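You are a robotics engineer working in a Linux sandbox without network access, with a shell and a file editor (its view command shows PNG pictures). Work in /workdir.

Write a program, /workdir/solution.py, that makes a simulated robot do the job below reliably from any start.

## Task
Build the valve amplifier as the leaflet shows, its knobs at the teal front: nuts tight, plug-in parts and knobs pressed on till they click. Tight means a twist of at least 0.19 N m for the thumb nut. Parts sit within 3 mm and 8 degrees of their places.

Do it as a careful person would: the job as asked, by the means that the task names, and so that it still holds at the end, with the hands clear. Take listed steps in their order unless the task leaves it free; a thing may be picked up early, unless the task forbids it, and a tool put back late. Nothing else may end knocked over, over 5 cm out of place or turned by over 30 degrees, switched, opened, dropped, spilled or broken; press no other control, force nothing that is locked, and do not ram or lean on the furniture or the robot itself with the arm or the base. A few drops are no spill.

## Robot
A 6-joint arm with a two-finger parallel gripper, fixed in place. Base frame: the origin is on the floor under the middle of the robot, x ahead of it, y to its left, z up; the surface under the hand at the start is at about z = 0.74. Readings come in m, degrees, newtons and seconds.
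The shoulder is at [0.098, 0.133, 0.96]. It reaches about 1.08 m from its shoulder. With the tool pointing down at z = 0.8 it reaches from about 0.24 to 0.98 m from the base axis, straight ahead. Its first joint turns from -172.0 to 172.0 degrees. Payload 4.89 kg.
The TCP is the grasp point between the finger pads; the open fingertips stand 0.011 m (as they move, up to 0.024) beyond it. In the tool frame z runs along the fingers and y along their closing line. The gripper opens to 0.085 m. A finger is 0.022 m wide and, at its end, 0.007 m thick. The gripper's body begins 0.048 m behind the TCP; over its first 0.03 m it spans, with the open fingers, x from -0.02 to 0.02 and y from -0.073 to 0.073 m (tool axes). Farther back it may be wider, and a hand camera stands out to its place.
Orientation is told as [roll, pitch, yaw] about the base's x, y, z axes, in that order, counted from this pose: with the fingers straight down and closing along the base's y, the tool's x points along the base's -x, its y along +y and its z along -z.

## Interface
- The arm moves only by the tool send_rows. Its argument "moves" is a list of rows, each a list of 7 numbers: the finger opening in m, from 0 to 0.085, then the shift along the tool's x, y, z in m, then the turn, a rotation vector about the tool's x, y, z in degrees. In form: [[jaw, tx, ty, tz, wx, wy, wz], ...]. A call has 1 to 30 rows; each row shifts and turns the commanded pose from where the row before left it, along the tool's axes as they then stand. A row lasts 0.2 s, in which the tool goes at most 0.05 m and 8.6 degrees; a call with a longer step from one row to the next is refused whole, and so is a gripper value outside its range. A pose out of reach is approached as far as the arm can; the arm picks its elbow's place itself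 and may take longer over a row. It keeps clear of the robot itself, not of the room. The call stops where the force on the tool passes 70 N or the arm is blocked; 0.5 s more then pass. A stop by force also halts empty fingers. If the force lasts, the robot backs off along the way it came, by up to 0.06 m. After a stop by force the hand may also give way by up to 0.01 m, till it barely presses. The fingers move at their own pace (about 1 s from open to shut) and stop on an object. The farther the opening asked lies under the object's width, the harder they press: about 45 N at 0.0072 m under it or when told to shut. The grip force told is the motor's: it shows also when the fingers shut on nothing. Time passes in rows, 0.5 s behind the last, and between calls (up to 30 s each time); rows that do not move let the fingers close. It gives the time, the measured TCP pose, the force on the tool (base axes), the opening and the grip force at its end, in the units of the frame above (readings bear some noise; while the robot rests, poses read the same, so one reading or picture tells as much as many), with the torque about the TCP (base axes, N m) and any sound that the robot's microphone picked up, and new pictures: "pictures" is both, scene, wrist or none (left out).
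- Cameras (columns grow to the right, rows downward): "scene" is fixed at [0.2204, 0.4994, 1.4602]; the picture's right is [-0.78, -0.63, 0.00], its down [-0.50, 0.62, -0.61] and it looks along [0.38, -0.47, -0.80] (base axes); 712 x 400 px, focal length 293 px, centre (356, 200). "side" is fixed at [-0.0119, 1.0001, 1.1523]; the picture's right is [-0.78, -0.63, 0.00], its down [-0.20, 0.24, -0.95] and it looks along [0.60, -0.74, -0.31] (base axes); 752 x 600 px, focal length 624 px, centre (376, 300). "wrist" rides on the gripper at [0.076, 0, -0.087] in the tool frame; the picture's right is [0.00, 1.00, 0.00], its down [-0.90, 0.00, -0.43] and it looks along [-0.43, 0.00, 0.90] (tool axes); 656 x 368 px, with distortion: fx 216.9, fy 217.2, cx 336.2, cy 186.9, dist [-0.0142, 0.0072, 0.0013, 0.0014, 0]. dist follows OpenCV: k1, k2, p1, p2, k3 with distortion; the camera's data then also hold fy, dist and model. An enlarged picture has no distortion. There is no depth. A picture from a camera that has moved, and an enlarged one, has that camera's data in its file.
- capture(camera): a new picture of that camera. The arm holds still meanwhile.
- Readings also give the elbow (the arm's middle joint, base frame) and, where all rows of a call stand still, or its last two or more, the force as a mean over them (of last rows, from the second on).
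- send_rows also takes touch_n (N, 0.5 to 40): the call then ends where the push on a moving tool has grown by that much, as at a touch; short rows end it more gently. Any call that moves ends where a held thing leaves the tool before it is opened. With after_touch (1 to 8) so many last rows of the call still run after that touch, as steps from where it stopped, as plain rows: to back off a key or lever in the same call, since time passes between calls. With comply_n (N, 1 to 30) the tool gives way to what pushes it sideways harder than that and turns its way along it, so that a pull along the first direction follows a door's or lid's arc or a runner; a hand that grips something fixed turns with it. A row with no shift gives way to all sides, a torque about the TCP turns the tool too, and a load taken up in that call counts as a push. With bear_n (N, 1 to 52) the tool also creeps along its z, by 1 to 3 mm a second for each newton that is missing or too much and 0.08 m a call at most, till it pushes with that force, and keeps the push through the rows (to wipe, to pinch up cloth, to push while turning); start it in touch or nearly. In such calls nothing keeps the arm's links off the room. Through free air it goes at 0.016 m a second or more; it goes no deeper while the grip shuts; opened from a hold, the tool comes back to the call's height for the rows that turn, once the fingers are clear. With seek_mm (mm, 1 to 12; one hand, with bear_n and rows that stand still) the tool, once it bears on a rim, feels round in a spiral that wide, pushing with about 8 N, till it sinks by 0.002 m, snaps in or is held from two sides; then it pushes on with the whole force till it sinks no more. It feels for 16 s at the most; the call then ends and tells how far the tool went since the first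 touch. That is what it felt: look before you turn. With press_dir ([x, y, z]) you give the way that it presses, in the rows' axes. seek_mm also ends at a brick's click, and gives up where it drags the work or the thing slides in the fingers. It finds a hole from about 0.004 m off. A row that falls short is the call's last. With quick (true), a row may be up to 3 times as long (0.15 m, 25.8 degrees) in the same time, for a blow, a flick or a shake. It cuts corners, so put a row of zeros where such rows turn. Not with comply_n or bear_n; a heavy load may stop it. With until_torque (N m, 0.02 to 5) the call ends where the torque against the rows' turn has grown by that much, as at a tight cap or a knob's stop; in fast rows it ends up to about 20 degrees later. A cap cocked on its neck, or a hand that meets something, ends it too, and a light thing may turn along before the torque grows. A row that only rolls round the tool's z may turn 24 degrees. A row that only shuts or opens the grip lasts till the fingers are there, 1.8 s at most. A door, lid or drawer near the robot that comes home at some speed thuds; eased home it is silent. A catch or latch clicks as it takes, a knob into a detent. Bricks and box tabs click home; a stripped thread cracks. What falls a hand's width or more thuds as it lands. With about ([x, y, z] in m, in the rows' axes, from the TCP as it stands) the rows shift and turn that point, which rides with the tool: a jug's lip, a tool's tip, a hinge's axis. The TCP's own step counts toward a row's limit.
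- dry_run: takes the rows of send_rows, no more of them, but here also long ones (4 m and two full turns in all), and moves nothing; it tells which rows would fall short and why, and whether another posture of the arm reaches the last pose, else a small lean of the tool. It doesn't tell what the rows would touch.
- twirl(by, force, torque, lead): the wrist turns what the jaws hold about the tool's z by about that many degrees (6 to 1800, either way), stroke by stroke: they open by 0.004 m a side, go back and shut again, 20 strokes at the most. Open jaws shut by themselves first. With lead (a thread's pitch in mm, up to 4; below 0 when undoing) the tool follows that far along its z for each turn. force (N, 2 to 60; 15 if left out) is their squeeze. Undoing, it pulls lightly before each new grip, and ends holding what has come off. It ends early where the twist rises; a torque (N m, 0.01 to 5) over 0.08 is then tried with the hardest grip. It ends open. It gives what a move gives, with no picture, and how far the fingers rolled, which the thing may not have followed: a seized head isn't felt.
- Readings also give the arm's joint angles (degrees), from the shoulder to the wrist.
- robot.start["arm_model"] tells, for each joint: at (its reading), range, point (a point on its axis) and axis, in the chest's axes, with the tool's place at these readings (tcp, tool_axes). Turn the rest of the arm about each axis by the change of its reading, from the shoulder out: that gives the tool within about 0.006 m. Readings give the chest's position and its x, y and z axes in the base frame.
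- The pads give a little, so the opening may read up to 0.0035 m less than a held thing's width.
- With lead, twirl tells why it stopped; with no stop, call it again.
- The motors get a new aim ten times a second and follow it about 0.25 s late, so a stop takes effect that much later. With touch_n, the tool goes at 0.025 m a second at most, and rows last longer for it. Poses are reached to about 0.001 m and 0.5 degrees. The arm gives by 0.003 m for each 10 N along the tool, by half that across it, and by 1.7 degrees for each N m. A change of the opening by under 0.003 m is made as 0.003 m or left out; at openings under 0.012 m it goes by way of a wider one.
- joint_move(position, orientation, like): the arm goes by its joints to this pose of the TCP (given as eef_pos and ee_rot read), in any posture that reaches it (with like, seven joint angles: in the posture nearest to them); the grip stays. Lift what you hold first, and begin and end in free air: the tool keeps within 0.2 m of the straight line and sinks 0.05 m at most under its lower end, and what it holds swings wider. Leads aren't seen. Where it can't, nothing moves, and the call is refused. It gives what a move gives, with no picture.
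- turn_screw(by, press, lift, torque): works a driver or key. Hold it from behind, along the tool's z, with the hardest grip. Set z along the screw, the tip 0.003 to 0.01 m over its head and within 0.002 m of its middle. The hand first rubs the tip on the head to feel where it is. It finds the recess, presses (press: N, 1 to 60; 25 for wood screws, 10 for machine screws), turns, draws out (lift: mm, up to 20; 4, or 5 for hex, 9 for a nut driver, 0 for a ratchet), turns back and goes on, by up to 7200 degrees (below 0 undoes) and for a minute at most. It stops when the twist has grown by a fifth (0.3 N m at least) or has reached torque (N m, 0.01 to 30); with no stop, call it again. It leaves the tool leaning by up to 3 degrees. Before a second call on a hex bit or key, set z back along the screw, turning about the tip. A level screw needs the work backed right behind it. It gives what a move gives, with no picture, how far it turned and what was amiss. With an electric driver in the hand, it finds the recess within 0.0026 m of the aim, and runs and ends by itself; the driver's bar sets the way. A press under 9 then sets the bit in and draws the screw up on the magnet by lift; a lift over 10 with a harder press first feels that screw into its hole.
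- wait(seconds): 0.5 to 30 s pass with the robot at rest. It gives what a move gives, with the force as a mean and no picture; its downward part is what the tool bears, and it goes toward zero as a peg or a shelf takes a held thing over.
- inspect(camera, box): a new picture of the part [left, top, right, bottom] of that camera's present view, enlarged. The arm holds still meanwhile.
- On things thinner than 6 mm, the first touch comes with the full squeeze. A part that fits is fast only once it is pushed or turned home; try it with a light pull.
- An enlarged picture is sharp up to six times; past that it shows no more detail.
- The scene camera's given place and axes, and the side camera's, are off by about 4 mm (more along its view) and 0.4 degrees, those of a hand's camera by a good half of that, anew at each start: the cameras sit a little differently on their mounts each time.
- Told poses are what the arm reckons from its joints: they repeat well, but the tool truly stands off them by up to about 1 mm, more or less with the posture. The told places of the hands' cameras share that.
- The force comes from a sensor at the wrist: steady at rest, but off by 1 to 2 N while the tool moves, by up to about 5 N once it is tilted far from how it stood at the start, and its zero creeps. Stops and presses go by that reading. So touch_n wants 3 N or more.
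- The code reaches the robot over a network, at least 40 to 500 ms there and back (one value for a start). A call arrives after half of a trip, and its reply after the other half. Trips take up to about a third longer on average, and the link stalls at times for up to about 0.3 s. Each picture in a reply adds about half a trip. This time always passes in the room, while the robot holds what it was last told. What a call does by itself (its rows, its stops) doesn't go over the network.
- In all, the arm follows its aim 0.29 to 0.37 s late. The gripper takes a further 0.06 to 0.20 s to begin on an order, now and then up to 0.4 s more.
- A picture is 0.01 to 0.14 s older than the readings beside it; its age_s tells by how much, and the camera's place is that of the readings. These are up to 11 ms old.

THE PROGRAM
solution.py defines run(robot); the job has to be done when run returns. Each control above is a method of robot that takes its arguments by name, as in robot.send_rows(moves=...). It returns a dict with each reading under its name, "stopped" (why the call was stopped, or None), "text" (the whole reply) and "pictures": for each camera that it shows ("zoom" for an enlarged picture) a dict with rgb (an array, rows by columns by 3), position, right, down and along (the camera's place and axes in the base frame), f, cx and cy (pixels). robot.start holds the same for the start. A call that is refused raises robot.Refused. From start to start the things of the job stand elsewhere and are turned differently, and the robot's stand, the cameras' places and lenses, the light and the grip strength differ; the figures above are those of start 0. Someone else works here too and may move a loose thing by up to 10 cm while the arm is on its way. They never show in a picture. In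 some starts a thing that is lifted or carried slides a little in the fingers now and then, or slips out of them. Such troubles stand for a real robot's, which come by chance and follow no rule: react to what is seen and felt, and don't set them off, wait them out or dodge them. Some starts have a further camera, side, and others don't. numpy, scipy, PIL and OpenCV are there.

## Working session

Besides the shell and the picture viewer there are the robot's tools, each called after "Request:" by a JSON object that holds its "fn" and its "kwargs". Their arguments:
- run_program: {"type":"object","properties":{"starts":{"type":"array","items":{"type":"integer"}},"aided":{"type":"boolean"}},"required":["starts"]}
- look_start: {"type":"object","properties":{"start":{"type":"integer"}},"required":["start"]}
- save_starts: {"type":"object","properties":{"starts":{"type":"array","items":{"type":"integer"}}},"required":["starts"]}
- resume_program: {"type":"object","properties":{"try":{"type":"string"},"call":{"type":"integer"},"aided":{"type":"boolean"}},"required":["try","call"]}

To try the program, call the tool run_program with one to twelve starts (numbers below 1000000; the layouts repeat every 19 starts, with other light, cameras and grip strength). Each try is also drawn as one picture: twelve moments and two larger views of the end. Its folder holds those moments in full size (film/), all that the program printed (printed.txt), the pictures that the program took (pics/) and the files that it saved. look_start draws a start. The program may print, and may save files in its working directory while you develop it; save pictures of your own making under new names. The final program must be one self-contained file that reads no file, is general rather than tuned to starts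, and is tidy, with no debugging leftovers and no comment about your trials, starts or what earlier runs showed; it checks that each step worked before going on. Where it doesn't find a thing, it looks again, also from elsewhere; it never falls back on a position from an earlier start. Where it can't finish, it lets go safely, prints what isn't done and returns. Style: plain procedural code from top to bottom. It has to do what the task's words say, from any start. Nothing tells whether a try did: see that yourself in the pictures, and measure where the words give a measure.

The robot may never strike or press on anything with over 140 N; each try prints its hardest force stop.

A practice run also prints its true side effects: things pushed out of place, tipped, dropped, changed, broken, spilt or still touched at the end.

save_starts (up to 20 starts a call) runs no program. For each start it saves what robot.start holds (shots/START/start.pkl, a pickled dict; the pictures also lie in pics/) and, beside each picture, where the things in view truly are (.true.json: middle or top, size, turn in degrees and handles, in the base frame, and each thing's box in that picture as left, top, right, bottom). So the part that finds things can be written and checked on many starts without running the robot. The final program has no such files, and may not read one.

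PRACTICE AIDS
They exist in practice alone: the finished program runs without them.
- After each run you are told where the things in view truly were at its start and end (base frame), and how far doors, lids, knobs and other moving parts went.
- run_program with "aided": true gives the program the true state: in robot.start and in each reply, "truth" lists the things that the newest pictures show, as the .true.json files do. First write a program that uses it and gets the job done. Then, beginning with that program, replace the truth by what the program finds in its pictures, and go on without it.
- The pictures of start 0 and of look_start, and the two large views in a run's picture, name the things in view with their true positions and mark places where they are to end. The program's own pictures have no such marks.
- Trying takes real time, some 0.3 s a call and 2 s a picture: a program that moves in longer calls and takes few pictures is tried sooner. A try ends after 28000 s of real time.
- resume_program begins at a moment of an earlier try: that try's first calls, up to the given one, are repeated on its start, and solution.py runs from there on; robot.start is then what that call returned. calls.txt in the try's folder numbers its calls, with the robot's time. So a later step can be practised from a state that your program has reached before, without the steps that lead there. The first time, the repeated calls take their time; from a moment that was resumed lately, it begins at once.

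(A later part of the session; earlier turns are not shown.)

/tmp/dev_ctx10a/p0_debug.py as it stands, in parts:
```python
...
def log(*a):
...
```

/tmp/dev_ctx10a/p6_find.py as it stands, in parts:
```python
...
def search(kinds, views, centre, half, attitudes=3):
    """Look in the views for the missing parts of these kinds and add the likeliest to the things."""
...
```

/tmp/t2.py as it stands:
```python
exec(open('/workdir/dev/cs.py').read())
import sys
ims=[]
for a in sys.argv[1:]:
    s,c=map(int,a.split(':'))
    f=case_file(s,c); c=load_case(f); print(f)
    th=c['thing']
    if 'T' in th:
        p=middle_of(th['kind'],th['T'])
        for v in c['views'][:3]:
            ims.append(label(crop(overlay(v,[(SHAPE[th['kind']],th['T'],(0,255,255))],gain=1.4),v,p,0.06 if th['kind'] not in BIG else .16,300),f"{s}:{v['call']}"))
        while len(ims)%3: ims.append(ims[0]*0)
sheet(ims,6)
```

```bash
cd /workdir; show(){ awk -v n="$2" '/INJECTED/{c++} c>=n' runs/035_start$1/log.txt | grep -v "found \(plate\|holder\|relay\|valve\|transf\|capac\)" | grep -v "^ *[0-9]* c[0-9]* *truth.*'tilt': 0," | cut -c1-170 | head -$3; }; grep -c INJECTED runs/035_start145/log.txt runs/035_start148/log.txt; show 145 4 45; echo; show 148 8 40
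```

```text
runs/035_start145/log.txt:4
runs/035_start148/log.txt:8
   858 c452 INJECTED sleeve <-81.4 48.9 102.4|0.0 -0.0 90.4>
   858 c453    ! send_rows {'stopped': 'the held thing left the tool'}
   862 c454 trouble the sleeve slipped out of the fingers
   889 c471 spots sleeve [[0.73 [584.26 421.61 778.64]] [0.20 [202.26 639.61 748.64]] [0.19 [462.26 517.61 748.64]]]
   889 c471 found sleeve 0.73 <577.5 426.1 769.7|7.1 35.2 -22.2>
   889 c471   truth [-6.42 2.19 9.50] {'centre': [0.593, 0.42, 0.774], 'size': [0.015, 0.015, 0.034], 'yaw': 91.0, 'tilt': 89, 'foot_top_z': [0.763, 0.785]}
   902 c477 askew 0.31 0.79 <610.0 420.4 775.4|-128.9 1.2 124.5>
   902 c477 confirm sleeve 0.79 1 [6.41 -1.47 -8.73] [-1.00 0.0193 -0.03]
   902 c477 trouble the sleeve could not be gripped where it lay
   940 c494 spots sleeve [[0.51 [584.26 421.61 778.64]] [0.23 [200.26 483.61 760.64]] [0.22 [462.26 517.61 748.64]]]
   940 c494 found sleeve 0.51 <578.0 427.5 769.7|9.3 34.6 -29.2>
   940 c494   truth [-6.52 2.54 9.59] {'centre': [0.593, 0.42, 0.774], 'size': [0.015, 0.015, 0.034], 'yaw': 91.0, 'tilt': 89, 'foot_top_z': [0.763, 0.785]}
   953 c500 askew 0.36 0.80 <609.7 420.5 775.2|-127.9 1.1 125.7>
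   953 c500 confirm sleeve 0.80 1 [6.24 -1.77 -8.73] [-1.00 0.0180 -0.0172]
   953 c500 trouble the sleeve could not be gripped where it lay
   991 c517 spots sleeve [[0.55 [200.26 489.61 754.64]] [0.36 [584.26 421.61 778.64]] [0.19 [462.26 517.61 748.64]]]
   991 c517 found sleeve 0.99 <631.7 75.5 748.1|0.8 90.0 -0.8>
  1003 c523 askew 0.61 0.74 <423.2 352.9 774.6|-155.9 89.9 0.0>
  1003 c523 confirm sleeve 0.74 1 [0.23 0.14 -1.21] [-0.0000 0.0000 -1.00]
  1003 c523 plan sleeve False <-21.1 0.0 7.0|0.0 55.0 0.0> <381.2 320.9 748.1|-76.6 64.3 76.6>
  1008 c525 confirm sleeve 0.89 1 [-0.80 -0.05 -0.0000] [-0.0000 0.0000 -1.00]
  1014 c528 shut sleeve 14.00 15.00 36.50 [-0.60 -2.30 2.70]
  1014 c529 held 0.98 [0.12 0.26 1.31] [-0.17 0.0099 -0.15]
  1023 c532 lower 0.20 [-1.90 1.00 0.50] True
  1038 c540 askew 0.70 0.70 <374.9 355.1 748.2|61.1 73.5 -61.7>
  1038 c540 confirm sleeve 0.70 1 [-0.60 0.34 -0.0000] [-0.18 0.98 0.0000]
  1038 c540 plan sleeve False <-17.7 0.0 31.3|0.0 145.0 0.0> <314.3 609.6 740.6|0.0 0.0 60.0>
  1043 c542 confirm sleeve 0.89 1 [-0.47 0.63 -0.0000] [-0.17 0.98 0.0000]
  1049 c545 shut sleeve 14.00 15.00 36.60 [-0.90 -1.40 2.40]
  1049 c546 held 0.74 [-0.42 0.26 0.13] [-0.34 0.50 0.18]
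  1058 c549 lower -0.03 [-2.00 1.10 0.70] True
  1072 c557 confirm sleeve 0.79 1 [0.14 1.30 0.0000] [0.0000 -0.0000 1.00]
  1072 c557 plan sleeve True <0.0 0.0 41.5|90.0 -155.9 -0.0> <605.7 470.8 765.6|-0.0 0.0 -15.4>
  1075 c559 confirm sleeve 0.96 1 [-0.0195 -0.20 -0.0000] [0.0000 -0.0000 1.00]
  1080 c562 shut sleeve 14.80 15.00 37.10 [-1.20 0.60 0.30]
  1080 c563 held 0.79 [-0.23 0.26 0.22] [0.20 -0.21 -0.0010]
  1085 c566 deck 0.89 <-0.3 -0.2 -0.0|-0.0 -0.0 -0.0>
  1087 c568 grip sleeve 0.83 0.82 [-0.04 -0.0081 0.08] [-0.05 0.13 0.0001]
  1095 c570 lower -0.60 [-1.10 0.60 0.30] True
  1097 c572 DONE sleeve
  1123 c584 askew 0.30 0.38 <619.4 73.0 741.2|0.4 90.1 -0.4>
  1123 c584 confirm sleeve 0.38 1 [-12.21 -2.43 -7.02] [1.00 -0.0098 -0.0026]
  1123 c584 trouble the sleeve is not where it was
  1155 c601 spots sleeve [[0.26 [1024.26 597.61 760.64]] [0.15 [844.26 433.61 844.64]] [0.12 [580.26 -70.39 784.64]]]
  1155 c601 found sleeve 0.26 <1027.0 605.4 744.2|27.3 19.1 -107.3>

  1898 c786 INJECTED sleeve <81.3 48.4 119.0|0.0 0.0 86.3>
  1898 c787    ! send_rows {'stopped': 'the held thing left the tool'}
  1903 c788 trouble the sleeve slipped out of the fingers
  1938 c805 spots sleeve [[0.81 [578.79 428.00 796.50]] [0.29 [528.79 390.00 844.50]] [0.28 [622.79 464.00 748.50]]]
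  1938 c805 found sleeve 0.81 <579.5 433.3 800.5|115.5 109.7 -27.5>
  1938 c805   truth [-0.89 5.61 -7.73] {'centre': [0.58, 0.42, 0.793], 'size': [0.015, 0.015, 0.034], 'yaw': -168.0, 'tilt': 90, 'foot_top_z': [0.783, 0.803]}
  1954 c811 askew 0.39 0.26 <579.5 426.6 798.2|-174.9 41.9 0.9>
  1954 c811 confirm sleeve 0.39 1 [0.22 -0.46 -0.25] [0.05 -0.45 -0.89]
  1954 c811 trouble the sleeve is not where it was
  1991 c828 spots sleeve [[0.57 [578.79 428.00 796.50]] [0.28 [528.79 390.00 844.50]] [0.28 [622.79 462.00 748.50]]]
  1991 c828 found sleeve 0.57 <579.3 434.0 800.2|112.4 113.4 -25.7>
  1991 c828   truth [-0.59 6.65 -8.09] {'centre': [0.58, 0.42, 0.793], 'size': [0.015, 0.015, 0.034], 'yaw': -168.0, 'tilt': 90, 'foot_top_z': [0.783, 0.803]}
  2008 c834 askew 0.36 0.27 <579.4 426.3 798.2|160.1 81.8 -0.7>
  2008 c834 confirm sleeve 0.36 1 [0.04 -1.59 -0.12] [0.07 -0.45 -0.89]
  2008 c834 trouble the sleeve is not where it was
  2046 c851 spots sleeve [[0.40 [578.79 428.00 796.50]] [0.28 [622.79 464.00 748.50]] [0.28 [530.79 390.00 844.50]]]
  2097 c877 assembly []
  2097 c877 found nut 1.35 <615.2 303.8 740.5|-0.0 -0.0 0.0>
  2097 c877 found knob 1.29 <598.4 594.8 740.5|-0.0 -0.0 0.0>
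  2097 c877 found nut 1.29 <622.9 255.3 740.5|-0.0 -0.0 0.0>
  2097 c877 found nut 1.28 <549.9 282.0 740.5|0.0 -0.0 0.0>
  2097 c877 found knob 1.28 <622.8 672.9 740.5|0.0 0.0 -0.0>
  2097 c877 found nut 1.26 <776.2 254.5 740.5|0.0 -0.0 -0.0>
  2097 c877 found knob 1.17 <572.2 650.4 740.5|0.0 -0.0 -0.0>
  2097 c877 found sleeve 0.87 <645.1 -46.3 748.0|-67.4 70.5 67.4>
  2123 c883 askew 0.59 0.60 <642.2 -1.9 748.0|69.7 69.0 -69.7>
  2123 c883 confirm sleeve 0.59 1 [0.35 4.00 0.0000] [-0.0001 1.00 -0.0000]
  2123 c883 trouble the sleeve could not be gripped where it lay
  2171 c900 spots sleeve [[0.40 [578.79 428.00 796.50]] [0.29 [530.79 388.00 844.50]] [0.28 [622.79 462.00 748.50]]]
  2171 c900 found sleeve 0.40 <580.3 434.7 800.7|97.8 96.0 -46.8>
  2171 c900   truth [0.0193 1.50 -2.96] {'centre': [0.58, 0.42, 0.793], 'size': [0.015, 0.015, 0.034], 'yaw': -168.0, 'tilt': 90, 'foot_top_z': [0.783, 0.803]}
  2188 c906 askew 0.37 0.32 <565.8 422.7 773.7|-12.5 90.2 12.3>
  2188 c906 confirm sleeve 0.37 1 [0.49 0.45 0.56] [0.15 -0.74 -0.65]
  2188 c906 trouble the sleeve is not where it was
  2226 c923 spots sleeve [[0.28 [622.79 464.00 748.50]] [0.28 [578.79 428.00 796.50]] [0.27 [528.79 390.00 844.50]]]
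  2226 c923 found sleeve 0.28 <608.0 460.3 764.9|16.3 121.5 -9.0>
  2226 c923   truth [41.89 36.52 -37.23] {'centre': [0.58, 0.42, 0.793], 'size': [0.015, 0.015, 0.034], 'yaw': -168.0, 'tilt': 90, 'foot_top_z': [0.783, 0.803]}
  2242 c929 confirm sleeve 0.00 0.00 [-4.16 -1.17 -0.21] [0.81 -0.23 -0.54]
  2242 c929 trouble the sleeve is not where it was
  2280 c946 spots sleeve [[0.47 [252.79 476.00 844.50]] [0.28 [578.79 428.00 796.50]] [0.27 [530.79 390.00 844.50]]]
```

```bash
cd /workdir; python3 /tmp/t2.py 145:477 148:811 146:471 145:523
```

```text
/workdir/runs/035_start145/case_477_confirm.pkl
/workdir/runs/035_start148/case_811_confirm.pkl
/workdir/runs/035_start146/case_471_confirm.pkl
/workdir/runs/035_start145/case_523_confirm.pkl
```

View /tmp/m.png

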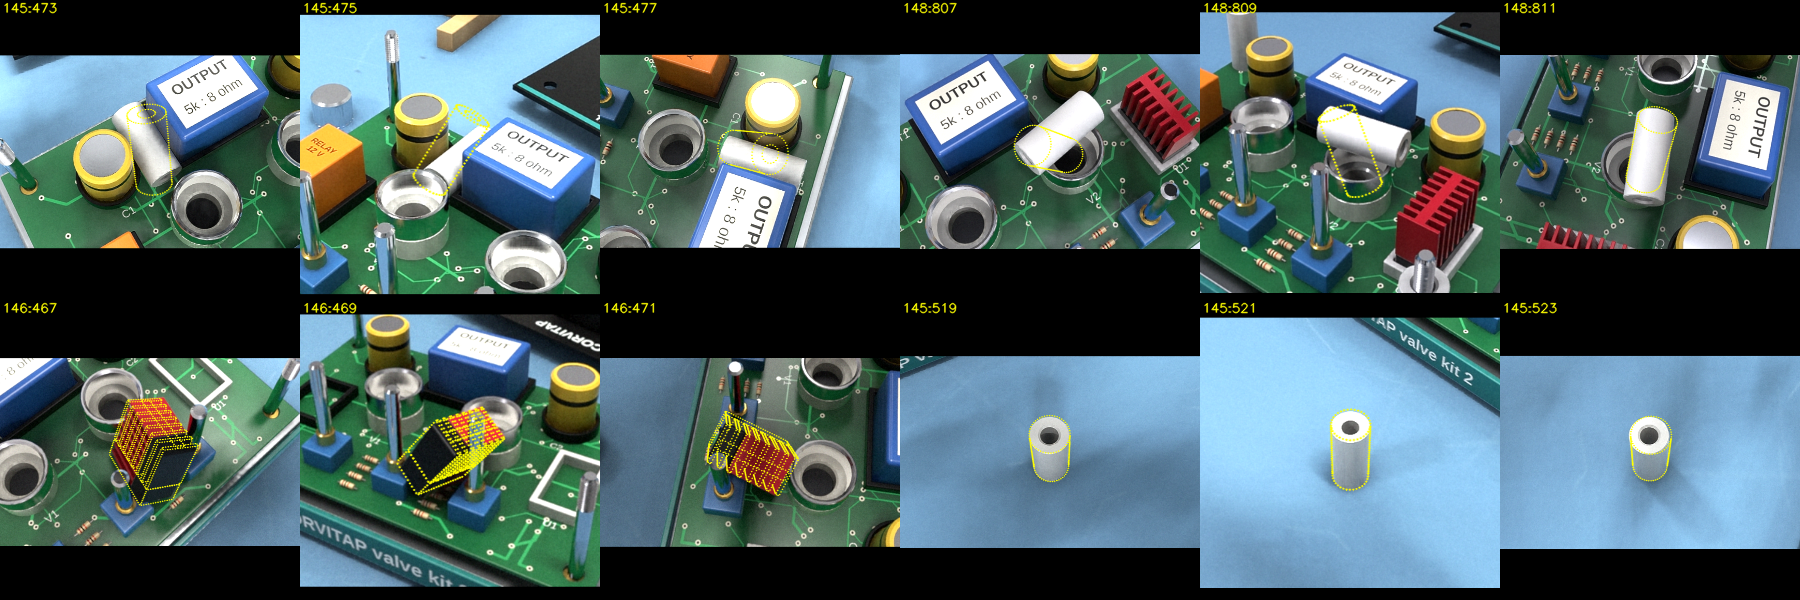

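```bash
cd /workdir; cat dev/drops.py; ls runs | cut -d_ -f1 | uniq -c | tail -16; for r in runs/02[2-9]_* runs/030_* runs/033_*; do n=$(grep -c "slipped" $r/log.txt 2>/dev/null); i=$(grep -c INJECTED $r/log.txt 2>/dev/null); [ "$i" = 0 ] && [ "$n" != 0 ] && echo $r $(grep -o "the [a-z]* slipped" $r/log.txt | cut -d' ' -f2); done; python3 - <<'E'
import glob,re,collections
c=collections.Counter()
for f in sorted(glob.glob('/workdir/runs/03[1245]_*/log.txt')):
    L=open(f).read().split('\n'); real=[]
    for i,l in enumerate(L):
        m=re.search(r'trouble the (\w+) slipped',l)
        if m and not any('INJECTED' in x for x in L[max(0,i-3):i]): real.append(m[1])
    if real: print(f.split('/')[3],real); c.update(real)
print(c)
E
```

```text
import sys,glob,re
for r in sorted(glob.glob(f'/workdir/runs/{sys.argv[1]}_*')):
    try: L=open(r+'/log.txt').read().splitlines()
    except: continue
    for i,l in enumerate(L):
        if 'INJECTED' in l or ('slipped' in l and 'INJECTED' not in ' '.join(L[max(0,i-3):i])):
            w=l.split(); out=[];t0=float(w[0]);ok=False
            for m in L[i+1:]:
                v=m.split()
                if v[2]=='DONE': ok=True;break
                if v[2]=='INJECTED': ok='again';break
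                if v[2]=='found' and v[3]==w[3]: out.append('F'+v[4]+'@'+v[1])
                if v[2]=='truth' and out and out[-1][0]=='F': out[-1]+='/%.0f'%sum(float(x)**2 for x in re.findall(r'[-\d.]+',m.split('truth')[1].split(']')[0]))**.5
                if v[2]=='trouble' and 'slipped' not in m: out.append('T')
                if v[2]=='plan': out.append('P' if v[4]=='True' else 'p')
            print(r[-2:],w[1],w[3][:5],''.join(re.findall(r'<[^|]*',l))[1:] if 'INJ' in l else 'REAL',ok,round(float(v[0])-t0),' '.join(out[:7]))
      1 020
      4 021
     12 022
      1 023
      3 024
      1 025
      1 026
      1 027
      1 028
      1 029
      1 030
     12 031
     12 032
     12 033
     12 034
     12 035
runs/022_start41 nut nut nut
runs/022_start45 sleeve
runs/033_start100 board relay
runs/033_start101 nut
runs/033_start104 transformer
runs/033_start105 knob knob
runs/033_start108 capacitor nut nut
runs/033_start109 knob
031_start70 ['capacitor', 'sleeve']
031_start75 ['capacitor', 'nut']
032_start77 ['transformer']
032_start83 ['regulator']
032_start87 ['nut']
032_start91 ['regulator', 'nut', 'nut']
034_start115 ['transformer', 'regulator', 'relay', 'relay', 'sleeve']
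034_start123 ['transformer', 'nut', 'nut']
034_start129 ['regulator']
035_start135 ['knob']
035_start138 ['plate', 'nut', 'knob']
035_start140 ['transformer']
035_start141 ['relay']
035_start143 ['valve']
035_start146 ['transformer']
035_start147 ['capacitor', 'capacitor']
Counter({'nut': 7, 'transformer': 5, 'capacitor': 4, 'regulator': 4, 'relay': 3, 'sleeve': 2, 'knob': 2, 'plate': 1, 'valve': 1})
```

```bash
cd /workdir; f(){ grep -v "found \(plate\|holder\|relay\|valve\|transf\|capac\|sleeve\|regul\)" | grep -v "^ *[0-9]* c[0-9]* *truth.*'tilt': 0," | cut -c1-175; }; grep -n "DONE knob" runs/035_start138/log.txt runs/035_start135/log.txt; awk '/DONE knob/{c++} c>=2' runs/035_start138/log.txt | f | head -48
```

```text
runs/035_start138/log.txt:519:  2768 c1387 DONE knob
runs/035_start138/log.txt:579:  3086 c1542 DONE knob
runs/035_start135/log.txt:467:  2369 c1164 DONE knob
runs/035_start135/log.txt:580:  2956 c1408 DONE knob
  3086 c1542 DONE knob
  3139 c1574 assembly [1.05 0.73 0.61]
  3139 c1574 trouble no knob is to be seen
  3172 c1591 spots knob [[0.35 [206.36 465.89 760.26]] [0.12 [776.36 351.89 754.26]] [0.10 [866.36 923.89 748.26]]]
  3172 c1591 found knob 0.35 <212.0 463.7 748.3|-67.0 13.1 144.7>
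  3186 c1597 askew 0.14 0.25 <181.4 464.3 747.2|2.4 71.3 -3.3>
  3186 c1597 confirm knob 0.25 1 [-16.99 -2.29 -3.75] [0.95 -0.06 0.32]
  3186 c1597 trouble the knob is not where it was
  3220 c1614 spots knob [[0.19 [204.36 465.89 760.26]] [0.14 [514.36 241.89 748.26]] [0.12 [774.36 349.89 754.26]]]
  3252 c1630 spots knob [[0.19 [204.36 465.89 760.26]] [0.15 [512.36 235.89 748.26]] [0.11 [780.36 351.89 748.26]]]
  3252 c1630 found knob 0.19 <206.0 472.2 758.4|113.8 78.2 -58.5>
  3267 c1636 askew 0.15 0.27 <180.1 480.7 751.7|0.1 70.5 -0.2>
  3267 c1636 confirm knob 0.27 1 [-15.68 14.73 0.87] [0.94 -0.0035 0.33]
  3267 c1636 trouble the knob is not where it was
  3301 c1653 spots knob [[0.16 [498.36 243.89 748.26]] [0.12 [776.36 349.89 754.26]] [0.10 [404.36 409.89 748.26]]]
  3335 c1669 spots knob [[0.17 [512.36 235.89 748.26]] [0.12 [808.36 -108.11 754.26]] [0.12 [776.36 349.89 754.26]]]
  3380 c1697 assembly [0.97 0.52 0.52]
  3380 c1697 trouble no knob is to be seen
  3416 c1714 spots knob [[0.20 [204.36 465.89 760.26]] [0.11 [776.36 351.89 754.26]] [0.11 [748.36 337.89 820.26]]]
  3446 c1725 trouble the arm fell short of its aim
  3488 c1752 assembly [1.02 0.59 0.53]
  3488 c1752 trouble no knob is to be seen
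  3522 c1769 spots knob [[0.17 [204.36 465.89 760.26]] [0.11 [774.36 349.89 754.26]] [0.10 [708.36 261.89 784.26]]]
  3546 c1778 trouble the arm fell short of its aim
  3584 c1805 assembly [0.88 0.76 0.59]
  3584 c1805 trouble no knob is to be seen
  3618 c1822 spots knob [[0.17 [206.36 465.89 760.26]] [0.12 [776.36 351.89 754.26]] [0.10 [722.36 263.89 790.26]]]
  3657 c1838 spots knob [[0.14 [400.36 405.89 754.26]] [0.12 [776.36 351.89 754.26]] [0.10 [722.36 263.89 790.26]]]
  3657 c1838 found knob 0.14 <401.9 393.4 750.0|-51.0 54.2 75.2>
  3657 c1838   truth [-31.67 6.09 -58.97] {'centre': [0.434, 0.395, 0.812], 'size': [0.021, 0.021, 0.016], 'yaw': -141.0, 'tilt': 86, 'foot_top_z': [0.798, 0.827]}
  3669 c1844 askew 0.36 0.45 <414.6 407.7 757.6|-160.4 18.6 67.3>
  3669 c1844 confirm knob 0.45 1 [6.55 8.00 -1.24] [-0.69 0.16 -0.70]
  3669 c1844 trouble the knob could not be gripped where it lay
  3707 c1861 spots knob [[0.11 [776.36 349.89 754.26]] [0.11 [814.36 443.89 748.26]] [0.11 [820.36 327.89 748.26]]]
  3742 c1877 spots knob [[0.12 [776.36 349.89 754.26]] [0.10 [752.36 261.89 748.26]] [0.10 [204.36 465.89 760.26]]]
  3742 c1877 found knob 0.12 <767.5 355.5 750.8|4.9 51.7 -10.1>
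  3742 c1877   truth [339.91 -40.75 -56.14] {'centre': [0.434, 0.395, 0.812], 'size': [0.021, 0.021, 0.016], 'yaw': -141.0, 'tilt': 86, 'foot_top_z': [0.798, 0.827]}
  3757 c1883 confirm knob 0.17 0.16 [-5.95 -5.84 -1.24] [-0.75 0.23 -0.62]
  3757 c1883 trouble the knob is not where it was
  3786 c1900 spots knob [[0.10 [724.36 317.89 790.26]] [0.10 [710.36 261.89 778.26]] [0.09 [742.36 69.89 748.26]]]
  3822 c1913 trouble the arm fell short of its aim
  3860 c1942 assembly [0.89 0.54 0.53]
  3860 c1942 trouble no knob is to be seen
  3870 c1943 cpu 397.83
```

```bash
cd /workdir; f(){ grep -v "found \(plate\|holder\|relay\|valve\|transf\|capac\|sleeve\|regul\)" | grep -v "^ *[0-9]* c[0-9]* *truth.*'tilt': 0," | cut -c1-175; }; awk '/DONE knob/{c++} c>=1' runs/035_start135/log.txt | f | head -75
```

```text
  2369 c1164 DONE knob
  2393 c1176 askew 0.61 0.84 <592.2 346.6 740.1|-0.0 0.0 13.7>
  2393 c1176 confirm knob 0.84 1 [-0.18 0.75 -2.41] [0.0000 0.0000 1.00]
  2393 c1176 FORCED DRAG knob <-55.9 94.8 8.3|0.0 0.0 30.3> [0.0000 0.0000 1.00]
  2393 c1176 drag knob <592.2 346.6 780.8|90.0 -155.9 -0.0> <20.8 12.0 0.0|0.0 0.0 0.0>
  2425 c1179 pressing <0.2 -0.1 0.9|-0.1 -0.1 -0.3> [-2.60 -0.50 4.90]
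  2427 c1180 dragged <-1.7 -1.4 0.8|-0.0 -0.2 -0.3> [0.20 0.70 3.50]
  2429 c1181 trouble drag
  2458 c1198 spots knob [[0.51 [591.92 345.94 748.09]] [0.25 [591.92 307.94 808.09]] [0.11 [867.92 411.94 760.09]]]
  2458 c1198 found knob 0.51 <594.1 347.2 743.1|20.3 5.2 -149.9>
  2471 c1204 askew 0.52 0.64 <592.4 346.6 740.1|0.0 0.0 -61.5>
  2471 c1204 confirm knob 0.64 1 [0.21 0.47 -2.67] [0.0000 -0.0000 1.00]
  2471 c1204 plan knob True <0.0 0.0 28.3|90.0 155.9 0.0> <573.0 202.9 803.1|-0.0 0.0 29.7>
  2480 c1206 confirm knob 0.90 1 [0.08 -0.11 -0.0000] [0.0000 -0.0000 1.00]
  2486 c1209 shut knob 20.90 21.00 36.70 [-1.40 0.00 0.70]
  2486 c1210 held 0.82 [-0.03 0.63 1.09] [-1.32 0.22 -0.0065]
  2488 c1211 INJECTED knob <0.3 -38.5 97.3|0.0 0.0 30.3>
  2488 c1212    ! send_rows {'stopped': 'the held thing left the tool'}
  2493 c1213 trouble the knob slipped out of the fingers
  2520 c1230 spots knob [[0.73 [579.92 217.94 814.09]] [0.28 [651.92 245.94 748.09]] [0.28 [593.92 189.94 748.09]]]
  2520 c1230 found knob 0.73 <580.6 208.2 815.0|-84.7 70.9 71.0>
  2520 c1230   truth [-0.79 -0.78 1.60] {'centre': [0.58, 0.217, 0.812], 'size': [0.021, 0.021, 0.016], 'yaw': 20.0, 'tilt': 86, 'foot_top_z': [0.798, 0.827]}
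  2532 c1236 askew 0.55 0.57 <578.0 225.0 811.5|58.2 72.5 -61.1>
  2532 c1236 confirm knob 0.55 1 [0.04 -0.52 0.05] [-0.18 0.97 -0.15]
  2532 c1236 drag knob <579.2 215.7 849.5|90.0 155.9 0.0> <12.0 -20.8 0.0|0.0 0.0 0.0>
  2564 c1239 pressing <-1.0 0.5 2.9|0.1 0.1 -0.0> [-1.00 -0.50 4.60]
  2567 c1240 dragged <-24.7 0.7 3.0|0.1 0.2 -0.0> [-1.30 0.00 4.10]
  2569 c1241 trouble the knob could not be gripped where it lay
  2594 c1258 spots knob [[0.50 [591.92 217.94 814.09]] [0.29 [671.92 251.94 748.09]] [0.27 [557.92 207.94 844.09]]]
  2594 c1258 plan knob True <0.0 0.0 28.3|90.0 -155.9 -0.0> <573.0 202.9 803.1|-0.0 -0.0 -90.3>
  2601 c1260 confirm knob 0.91 1 [0.60 0.55 -0.0000] [0.0000 0.0000 1.00]
  2606 c1263 shut knob 20.90 21.00 37.00 [-1.40 -0.30 0.60]
  2606 c1264 held 0.86 [-0.69 0.48 0.51] [-0.22 0.0071 0.0020]
  2612 c1267 deck 0.87 <0.1 -0.3 -0.0|-0.0 -0.0 -0.2>
  2614 c1269 grip knob 0.85 0.86 [-0.0025 0.0181 -0.03] [-0.0134 -0.18 0.0006]
  2618 c1271 lower 15.41 [-1.30 0.20 1.60] True
  2619 c1272 press 10 {} <0.5 0.3 15.1|0.4 -0.1 0.0> [-3.10 -1.30 9.30] False None
  2619 c1273    ! send_rows {'the tool went since the first touch': [-0.0002, 0.0001, -0.0004]}
  2636 c1273 press 10 {'seek_mm': 4} <0.2 -0.0 14.7|0.4 0.2 0.0> [-1.40 -0.90 7.10] False None
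  2637 c1274 lower 14.71 [-1.30 0.00 1.30] True
  2639 c1275 press 10 {} <0.3 -0.1 14.7|0.3 0.2 0.0> [-2.00 -0.60 9.20] False None
  2642 c1278 deck 0.87 <-0.1 1.2 -0.0|-0.0 -0.0 0.0>
  2644 c1280 grip knob 0.86 0.86 [0.03 -0.0002 -0.0182] [-0.10 -0.42 0.0020]
  2647 c1282 lower 14.71 [-1.60 0.10 1.40] True
  2649 c1283 press 10 {} <0.2 -0.2 14.4|0.0 0.1 0.0> [-3.70 -0.40 9.80] False None
  2649 c1284    ! send_rows {'the tool went since the first touch': [-0.0051, 0.0025, -0.0035]}
  2666 c1284 press 10 {'seek_mm': 4} <-2.2 -5.3 10.8|-0.1 0.1 -1.4> [0.90 1.80 4.10] False None
  2667 c1285 lower 10.81 [-0.80 -0.10 0.60] True
  2669 c1286 press 10 {} <-2.0 -5.5 10.7|-0.0 0.0 -1.3> [-2.00 2.60 9.60] False None
  2669 c1287    ! send_rows {'the tool went since the first touch': [-0.0082, 0.0043, -0.0075]}
  2684 c1287 press 10 {'seek_mm': 4} <-6.2 -13.7 3.4|0.3 0.1 -4.3> [-1.80 2.30 8.40] False None
  2685 c1288 lower 3.21 [-1.20 0.20 1.10] True
  2687 c1289 press 10 {} <-6.1 -13.9 3.1|0.2 -0.1 -4.2> [-2.60 2.30 9.70] False None
  2689 c1290 press 36 {} <-6.6 -14.2 -5.4|0.2 -0.0 -4.3> [-6.90 1.70 30.20] False None
  2690 c1291 press 45 {} <-6.5 -14.0 -5.6|0.4 -0.0 -4.3> [-11.50 1.00 44.60] False None
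  2690 c1291 trouble the knob does not go home
  2700 c1294 lower -4.29 [-1.20 0.10 0.90] True
  2715 c1302 askew 0.39 0.49 <538.2 425.4 750.6|-48.0 80.6 47.8>
  2715 c1302 confirm knob 0.49 1 [-2.17 -3.19 2.24] [0.48 0.88 -0.0027]
  2715 c1302 plan knob False <-14.6 0.0 28.4|0.0 145.0 0.0> <463.9 403.9 740.1|0.0 0.0 40.0>
  2721 c1304 confirm knob 0.60 1 [-0.25 -0.23 -0.0000] [0.49 0.87 -0.0027]
  2726 c1307 shut knob 19.70 21.00 37.00 [-4.60 0.10 -3.40]
  2726 c1308 held 0.55 [-1.09 0.72 1.98] [-0.50 -0.70 0.26]
  2735 c1311 lower 0.99 [-1.00 -0.50 1.70] True
  2750 c1319 askew 0.56 0.57 <463.4 403.9 756.6|177.8 28.0 -0.0>
  2750 c1319 confirm knob 0.56 1 [-0.65 -0.05 0.0000] [0.0000 -0.0000 -1.00]
  2750 c1319 plan knob False <-14.6 0.0 -11.9|54.1 0.0 171.7> <468.0 347.1 750.6|90.7 52.4 -90.7>
  2758 c1321 confirm knob 0.84 1 [0.61 0.86 0.0000] [0.0000 0.0000 -1.00]
  2763 c1324 shut knob 19.10 21.00 37.40 [-0.20 -1.20 1.10]
  2763 c1325 held 0.75 [3.32 0.43 -4.82] [0.0192 0.55 -0.09]
  2772 c1328 lower -0.49 [-4.50 0.50 -3.00] True
  2787 c1336 askew 0.49 0.51 <460.1 334.4 749.7|-45.6 78.8 47.5>
  2787 c1336 confirm knob 0.49 1 [-0.11 0.78 -0.0000] [-0.50 -0.87 0.0000]
  2787 c1336 plan knob False <-18.0 0.0 12.7|0.0 105.0 0.0> <407.1 399.8 750.6|-110.4 29.6 110.4>
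  2797 c1339 confirm knob 0.62 1 [0.30 -0.28 0.0000] [-0.50 -0.87 0.0000]
```

```bash
cd /workdir; f(){ grep -v "found \(plate\|holder\|relay\|valve\|transf\|capac\|sleeve\|regul\)" | grep -v "^ *[0-9]* c[0-9]* *truth.*'tilt': 0," | cut -c1-175; }; awk '/DONE knob/{c++} c>=1' runs/035_start135/log.txt | f | sed -n '76,160p' | grep -v "held\|shut\|deck\|grip "; python3 /tmp/t2.py 135:1236 135:1302 135:1319 135:1336
```

```text
  2817 c1347 lower -0.0136 [-1.10 -0.60 0.80] True
  2832 c1355 askew 0.54 0.55 <393.0 408.1 750.8|25.4 88.2 -25.0>
  2832 c1355 confirm knob 0.54 1 [-0.41 -0.46 0.0000] [-0.85 0.52 0.0000]
  2832 c1355 plan knob False <-16.6 0.0 27.1|0.0 135.0 0.0> <447.9 323.9 740.1|0.0 0.0 -20.0>
  2838 c1357 confirm knob 0.51 1 [1.53 0.81 -0.0000] [-0.92 0.39 0.0000]
  2858 c1365 lower 0.30 [-2.30 -2.30 -0.30] True
  2870 c1373 askew 0.71 0.71 <448.4 324.7 740.1|0.0 0.0 -60.7>
  2870 c1373 confirm knob 0.71 1 [0.38 0.52 0.0000] [-0.0000 0.0000 1.00]
  2870 c1373 plan knob True <0.0 0.0 28.3|180.0 -0.0 0.0> <573.4 203.7 803.1|-0.0 0.0 149.6>
  2876 c1375 confirm knob 0.84 1 [0.41 -0.68 -0.0000] [-0.0000 -0.0000 1.00]
  2895 c1386 lower 13.00 [-2.30 -0.30 1.00] True
  2896 c1387 press 10 {} <-0.4 -0.1 12.5|-0.1 0.4 0.1> [-6.10 -3.00 10.50] False None
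  2896 c1388    ! send_rows {'the tool went since the first touch': [-0.0089, -0.0035, -0.0026]}
  2910 c1388 press 10 {'seek_mm': 4} <5.7 7.5 9.9|-0.1 0.1 2.4> [-0.50 -3.00 7.00] False None
  2911 c1389 lower 9.80 [-1.30 0.20 2.00] True
  2913 c1390 press 10 {} <6.3 7.2 9.7|-0.1 0.2 2.5> [-2.80 -1.10 8.20] False None
  2931 c1392 lower -3.50 [-1.50 0.20 1.10] True
  2932 c1393 press 10 {} <15.7 10.4 -3.6|0.1 0.0 -0.0> [-3.20 -0.20 10.10] False None
  2934 c1394 press 36 {} <15.1 10.0 -6.2|-0.0 0.1 0.2> [-9.90 -2.20 35.70] False None
  2936 c1395 press 45 {} <15.0 10.0 -6.2|-0.0 0.1 0.2> [-12.50 -2.30 45.60] False None
  2944 c1402 lower 15.89 [-1.30 -0.30 0.30] True
  2946 c1403 press 10 {} <-0.4 1.2 15.1|0.1 0.0 -0.0> [-3.80 -3.50 8.10] False None
  2946 c1404    ! send_rows {'the tool went since the first touch': [0.0009, 0.0009, -0.0149], 'heard': 'snap', 'stopped': 'stopped in row 5: it sank and bears again, or is he
  2952 c1405 lower 0.29 [-0.90 0.20 0.80] True
  2956 c1408 DONE knob
  3005 c1440 assembly [0.88 0.83 0.60]
  3005 c1440 found knob 0.88 <594.8 -139.0 756.6|180.0 -0.1 0.0>
  3021 c1446 confirm knob 0.34 0.21 [3.18 -0.10 -0.0000] [0.0000 -0.0000 -1.00]
  3021 c1446 trouble the knob is not where it was
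  3053 c1463 spots knob [[0.20 [643.92 145.94 748.09]] [0.17 [687.92 215.94 748.09]] [0.16 [673.92 191.94 748.09]]]
  3087 c1481 spots knob [[0.30 [695.92 233.94 748.09]] [0.20 [643.92 145.94 748.09]] [0.19 [869.92 419.94 754.09]]]
  3087 c1481 found knob 0.30 <684.8 236.5 750.7|3.8 87.0 -4.0>
  3087 c1481   truth [97.01 0.75 -60.87] {'centre': [0.596, 0.235, 0.812], 'size': [0.021, 0.021, 0.016], 'yaw': 74.0, 'tilt': 90, 'foot_top_z': [0.8, 0.825]}
  3102 c1487 confirm knob 0.30 0.00 [0.81 -0.40 -0.26] [0.99 -0.10 0.05]
  3102 c1487 trouble the knob is not where it was
  3131 c1504 spots knob [[0.28 [677.92 203.94 748.09]] [0.21 [695.92 233.94 748.09]] [0.19 [643.92 145.94 748.09]]]
  3131 c1504 found knob 0.28 <671.6 214.2 753.9|24.9 100.0 -20.1>
  3131 c1504   truth [82.76 -24.57 -59.87] {'centre': [0.596, 0.235, 0.812], 'size': [0.021, 0.021, 0.016], 'yaw': 74.0, 'tilt': 90, 'foot_top_z': [0.8, 0.825]}
  3145 c1510 confirm knob 0.36 0.11 [5.56 2.03 -0.59] [0.85 -0.50 -0.19]
  3145 c1510 trouble the knob is not where it was
  3174 c1527 spots knob [[0.22 [697.92 235.94 748.09]] [0.19 [643.92 145.94 748.09]] [0.12 [869.92 417.94 754.09]]]
  3214 c1545 spots knob [[0.22 [697.92 235.94 748.09]] [0.19 [643.92 145.94 748.09]] [0.17 [869.92 419.94 754.09]]]
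  3214 c1545 found knob 0.80 <871.4 -196.9 750.6|-70.6 68.4 70.6>
  3214 c1545   truth [275.14 -423.62 -61.41] {'centre': [0.596, 0.235, 0.812], 'size': [0.021, 0.021, 0.016], 'yaw': 74.0, 'tilt': 90, 'foot_top_z': [0.8, 0.825]}
  3236 c1553 confirm knob 0.12 0.03 [2.54 -6.34 0.0000] [-0.19 0.98 -0.0000]
  3236 c1553 trouble the knob is not where it was
  3264 c1570 spots knob [[0.58 [1007.92 -170.06 814.09]] [0.54 [859.92 -236.06 844.09]] [0.42 [859.92 -286.06 808.09]]]
  3264 c1570 found knob 0.58 <1006.4 -163.9 819.4|83.5 106.9 -38.9>
  3264 c1570   truth [411.92 -405.06 2.09] {'centre': [0.596, 0.235, 0.812], 'size': [0.021, 0.021, 0.016], 'yaw': 74.0, 'tilt': 90, 'foot_top_z': [0.8, 0.825]}
  3274 c1576 askew 0.14 0.20 <1009.9 -179.4 829.5|164.9 7.9 -66.5>
  3274 c1576 confirm knob 0.20 1 [-3.70 -9.88 9.46] [-0.69 -0.07 -0.72]
  3274 c1576 trouble the knob is not where it was
  3307 c1593 spots knob [[0.55 [859.92 -236.06 844.09]] [0.40 [1007.92 -166.06 820.09]] [0.24 [865.92 -192.06 838.09]]]
  3307 c1593 found knob 0.55 <862.8 -237.5 846.5|-90.3 39.8 105.3>
  3307 c1593   truth [261.33 -466.46 35.74] {'centre': [0.596, 0.235, 0.812], 'size': [0.021, 0.021, 0.016], 'yaw': 74.0, 'tilt': 90, 'foot_top_z': [0.8, 0.825]}
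  3320 c1599 askew 0.13 0.22 <871.6 -238.5 750.6|-1.6 90.0 1.6>
  3320 c1599 confirm knob 0.22 1 [22.56 -6.78 -97.16] [1.00 0.04 0.0000]
  3320 c1599 trouble the knob is not where it was
  3351 c1616 spots knob [[0.51 [859.92 -264.06 826.09]] [0.39 [1007.92 -162.06 826.09]] [0.38 [859.92 -236.06 844.09]]]
  3351 c1616 found knob 0.51 <852.9 -263.9 819.6|2.6 79.9 -3.1>
  3351 c1616   truth [264.97 -499.47 8.99] {'centre': [0.596, 0.235, 0.812], 'size': [0.021, 0.021, 0.016], 'yaw': 74.0, 'tilt': 90, 'foot_top_z': [0.8, 0.825]}
  3364 c1622 askew 0.36 0.23 <876.9 -268.2 750.6|-125.9 3.1 125.9>
  3364 c1622 confirm knob 0.36 1 [2.56 -5.86 0.42] [0.99 0.03 0.16]
  3364 c1622 trouble the knob is not where it was
  3395 c1639 spots knob [[0.41 [1007.92 -164.06 826.09]] [0.38 [859.92 -236.06 844.09]] [0.36 [857.92 -262.06 832.09]]]
  3437 c1667 assembly [0.83 0.69 0.62]
  3437 c1667 trouble no knob is to be seen
  3471 c1684 spots knob [[0.31 [563.92 195.94 808.09]] [0.28 [533.92 213.94 808.09]] [0.15 [869.92 419.94 754.09]]]
  3471 c1684 found knob 0.31 <571.5 190.2 813.5|-83.9 64.7 77.3>
  3484 c1690 askew 0.48 0.71 <571.8 204.4 820.1|11.1 179.1 -0.1>
  3484 c1690 confirm knob 0.71 1 [2.50 6.27 -1.01] [0.0100 -0.0012 -1.00]
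  3484 c1690 FORCED DRAG knob <-0.5 -44.0 71.8|0.0 0.0 30.5> [0.0100 -0.0012 -1.00]
/workdir/runs/035_start135/case_1236_confirm.pkl
/workdir/runs/035_start135/case_1302_confirm.pkl
/workdir/runs/035_start135/case_1319_confirm.pkl
/workdir/runs/035_start135/case_1336_confirm.pkl
```

View /tmp/m.png

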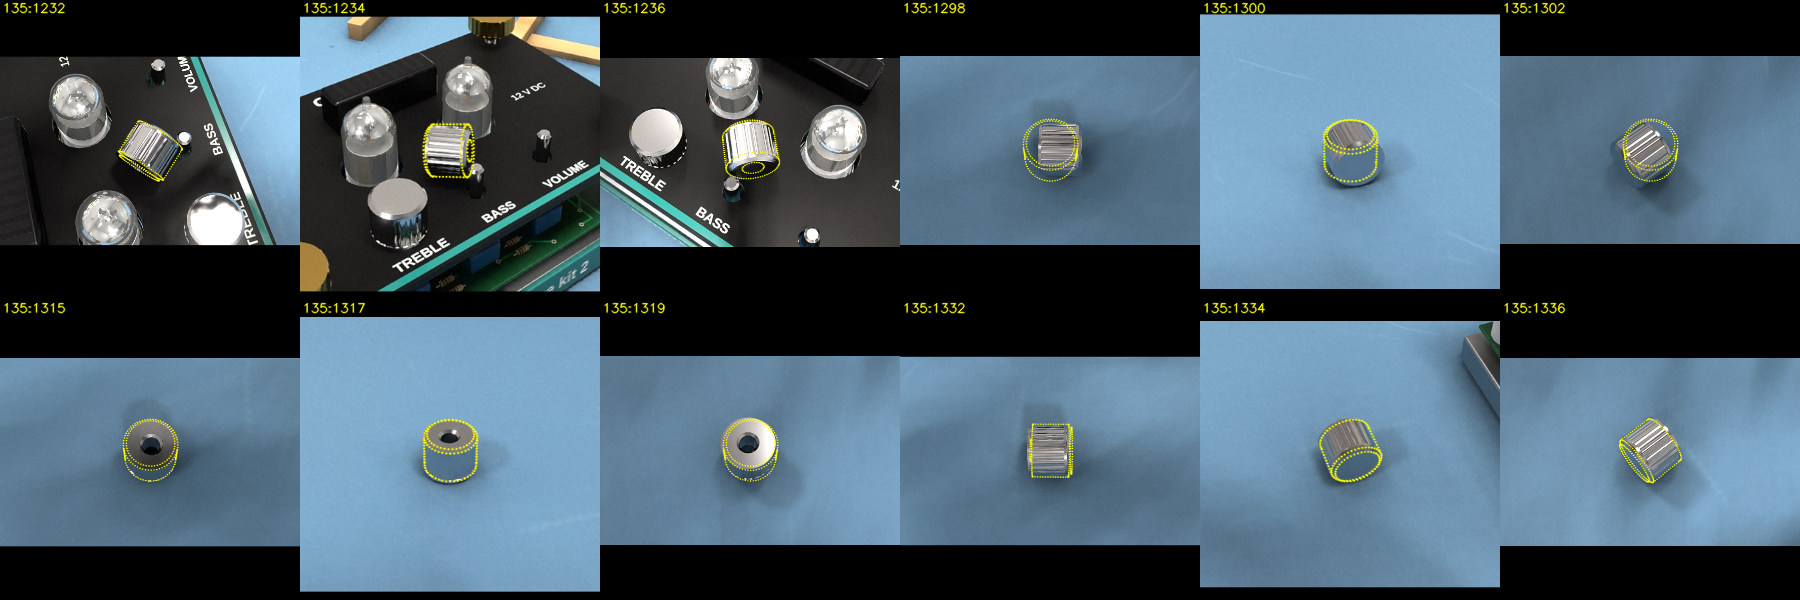

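```bash
cd /workdir; cat dev/pp.py; cat dev/p2_shapes.py; grep -n "could not be gripped" -B2 runs/034_start{114,115,129}/log.txt | grep confirm | cut -c1-150 | head -20
```

```text
exec(open('/workdir/dev/rv.py').read())
import sys,os
fs=[]
for a in sys.argv[1:]:
    s,c=a.split(':'); r=os.path.basename(sorted(glob.glob(f'/workdir/runs/*_start{s}'))[-1])
    calls=[int(l.split()[0]) for l in open(f'/workdir/runs/{r}/calls.txt') if 'inspect' in l]
    c=[k for k in calls if k>=int(c)][0]
    im=np.clip(cv2.imread(pic_of(r,c))[::-1,::-1]*1.2,0,255).astype(np.uint8); im=cv2.resize(im,(500,280),interpolation=cv2.INTER_AREA)
    cv2.putText(im,f'{s}:{c}',(3,14),0,0.5,(0,255,255),1); fs.append(im)
while len(fs)%3: fs.append(fs[0]*0)
cv2.imwrite('/tmp/m.png',np.vstack([np.hstack(fs[k:k+3]) for k in range(0,len(fs),3)]))


# ---------------------------------------------------------------- shapes
# A shape is an array of upright prisms: form, x, y, bottom, top, half width, half depth.
# A prism without height is an outline drawn on a face. A bulb is a glass tube with a dome, and hides nothing.

BOX, ROD, BULB = range(3)


def box(x, y, bottom, top, width, depth):
    return [BOX, x * MM, y * MM, bottom * MM, top * MM, width * MM / 2, depth * MM / 2]


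def rod(x, y, bottom, top, diameter, form=ROD):
    return [form] + box(x, y, bottom, top, diameter, diameter)[1:]


def edges(shape, spacing, eye=None):
    """Points on the edges of a shape and their directions; a rod's sides are its contours from the eye."""
    points, ways = [], []
    for form, x, y, bottom, top, a, b in shape:
        if form != BOX:
            n = max(12, int(2 * np.pi * a / spacing))
            angle = np.arange(n) * 2 * np.pi / n
            rim, way = a * np.c_[np.cos(angle), np.sin(angle)], np.c_[-np.sin(angle), np.cos(angle)]
            if eye is None:
                posts = rim[::max(1, n // 8)]
            else:
                angle = np.arctan2(eye[1] - y, eye[0] - x) + np.arccos(min(1, a / np.hypot(eye[0] - x, eye[1] - y))) * np.array([-1, 1])
                posts = a * np.c_[np.cos(angle), np.sin(angle)]
        else:
            posts = np.array([[-a, -b], [a, -b], [a, b], [-a, b]])
            sides = np.roll(posts, -1, 0) - posts
            counts = np.maximum(2, (np.abs(sides).max(1) / spacing).astype(int))
            rim = np.vstack([p + np.outer((np.arange(n) + 0.5) / n, s) for p, s, n in zip(posts, sides, counts)])
            way = np.repeat(unit(sides), counts, 0)
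        if form == BULB and eye is not None:
            sight = unit(eye - (x, y, top))
            across = unit(np.cross(sight, UP) + 1e-9)
            plane = np.array([across, np.cross(sight, across)])
            dome = rim @ plane + sight * a * a / np.linalg.norm(eye - (x, y, top))
            points.append(dome[dome[:, 2] > 0] + (x, y, top))
            ways.append((way @ plane)[dome[:, 2] > 0])
        for z in {bottom} if form == BULB else {bottom, top}:
            points.append(np.c_[rim + (x, y), np.full(len(rim), z)])
            ways.append(np.c_[way, np.zeros(len(rim))])
        levels = np.linspace(bottom, top, int((top - bottom) / spacing) + 2)
        levels = levels if eye is None else levels[1:-1]
        points.append(np.c_[np.tile(posts + (x, y), (len(levels), 1)), np.repeat(levels, len(posts))])
        ways.append(np.tile(UP, (len(levels) * len(posts), 1)))
    return np.vstack(points), np.vstack(ways)


def distance(shape, points):
    """How far each point is outside the shape."""
    is_round, x, y, bottom, top, a, b = shape.T[:, :, None]
    u, v = np.abs(points[:, 0] - x), np.abs(points[:, 1] - y)
    u, v = np.where(is_round, np.hypot(u, v), u) - a, np.where(is_round, -1, v - b)
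    w = np.maximum(bottom - points[:, 2], points[:, 2] - top)
    outside = np.sqrt(np.maximum(u, 0) ** 2 + np.maximum(v, 0) ** 2 + np.maximum(w, 0) ** 2)
    return (outside + np.minimum(np.maximum(np.maximum(u, v), w), 0)).min(0)


def hidden(shape, points, eye, margin=-0.2 * MM):
    """Which points the shape, grown by the margin, hides from the eye."""
    is_round, x, y, bottom, top, a, b = shape[(shape[:, 4] - shape[:, 3] > -2 * margin) & (shape[:, 0] != BULB)].T[:, :, None]
    ray = eye - points + 1e-9
    u, v = points[:, 0] - x, points[:, 1] - y
    enter, leave = 0.0, 1.0
    for low, high, k in ((-a - u, a - u, 0), (-b - v, b - v, 1), (bottom - points[:, 2], top - points[:, 2], 2)):
        one, other = (low - margin) / ray[:, k], (high + margin) / ray[:, k]
        enter, leave = np.maximum(enter, np.minimum(one, other)), np.minimum(leave, np.maximum(one, other))
    t = np.clip(-(u * ray[:, 0] + v * ray[:, 1]) / (ray[:, 0] ** 2 + ray[:, 1] ** 2), enter, leave)
    through = np.hypot(u + t * ray[:, 0], v + t * ray[:, 1]) < a + margin
    return ((enter < leave) & (through | (is_round == 0))).any(0)


def fingertip(opening):
    """How far the fingertips stand beyond the grasp point."""
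    return np.sqrt(0.0575 ** 2 - (opening / 2 - 0.0055) ** 2) - 0.033


def hand_shape(opening):
    """The gripper in the tool frame, pads first."""
    tip, gap = fingertip(opening) / MM, opening / MM / 2
    fingers = [box(0, side * (gap + thick / 2), tip - start, tip - end, wide, thick)
               for wide, thick, start, end in ((22, 7, 38, 0), (15, 14, 38, 6), (22, 21, 38, 26), (28, 34, 58, 38))
               for side in (-1, 1)]
    return np.array(fingers + [box(0, 0, -60, -47, 36, 2 * min(gap + 46, 76)), box(0, 0, -95, -60, 40, 2 * min(gap + 56, 74)),
                               rod(0, 0, -175, -100, 84), box(-43, 0, -119, -81, 25, 35), box(81, 0, -115, -81, 35, 32),
                               box(50, 0, -126, -100, 30, 14)])
```

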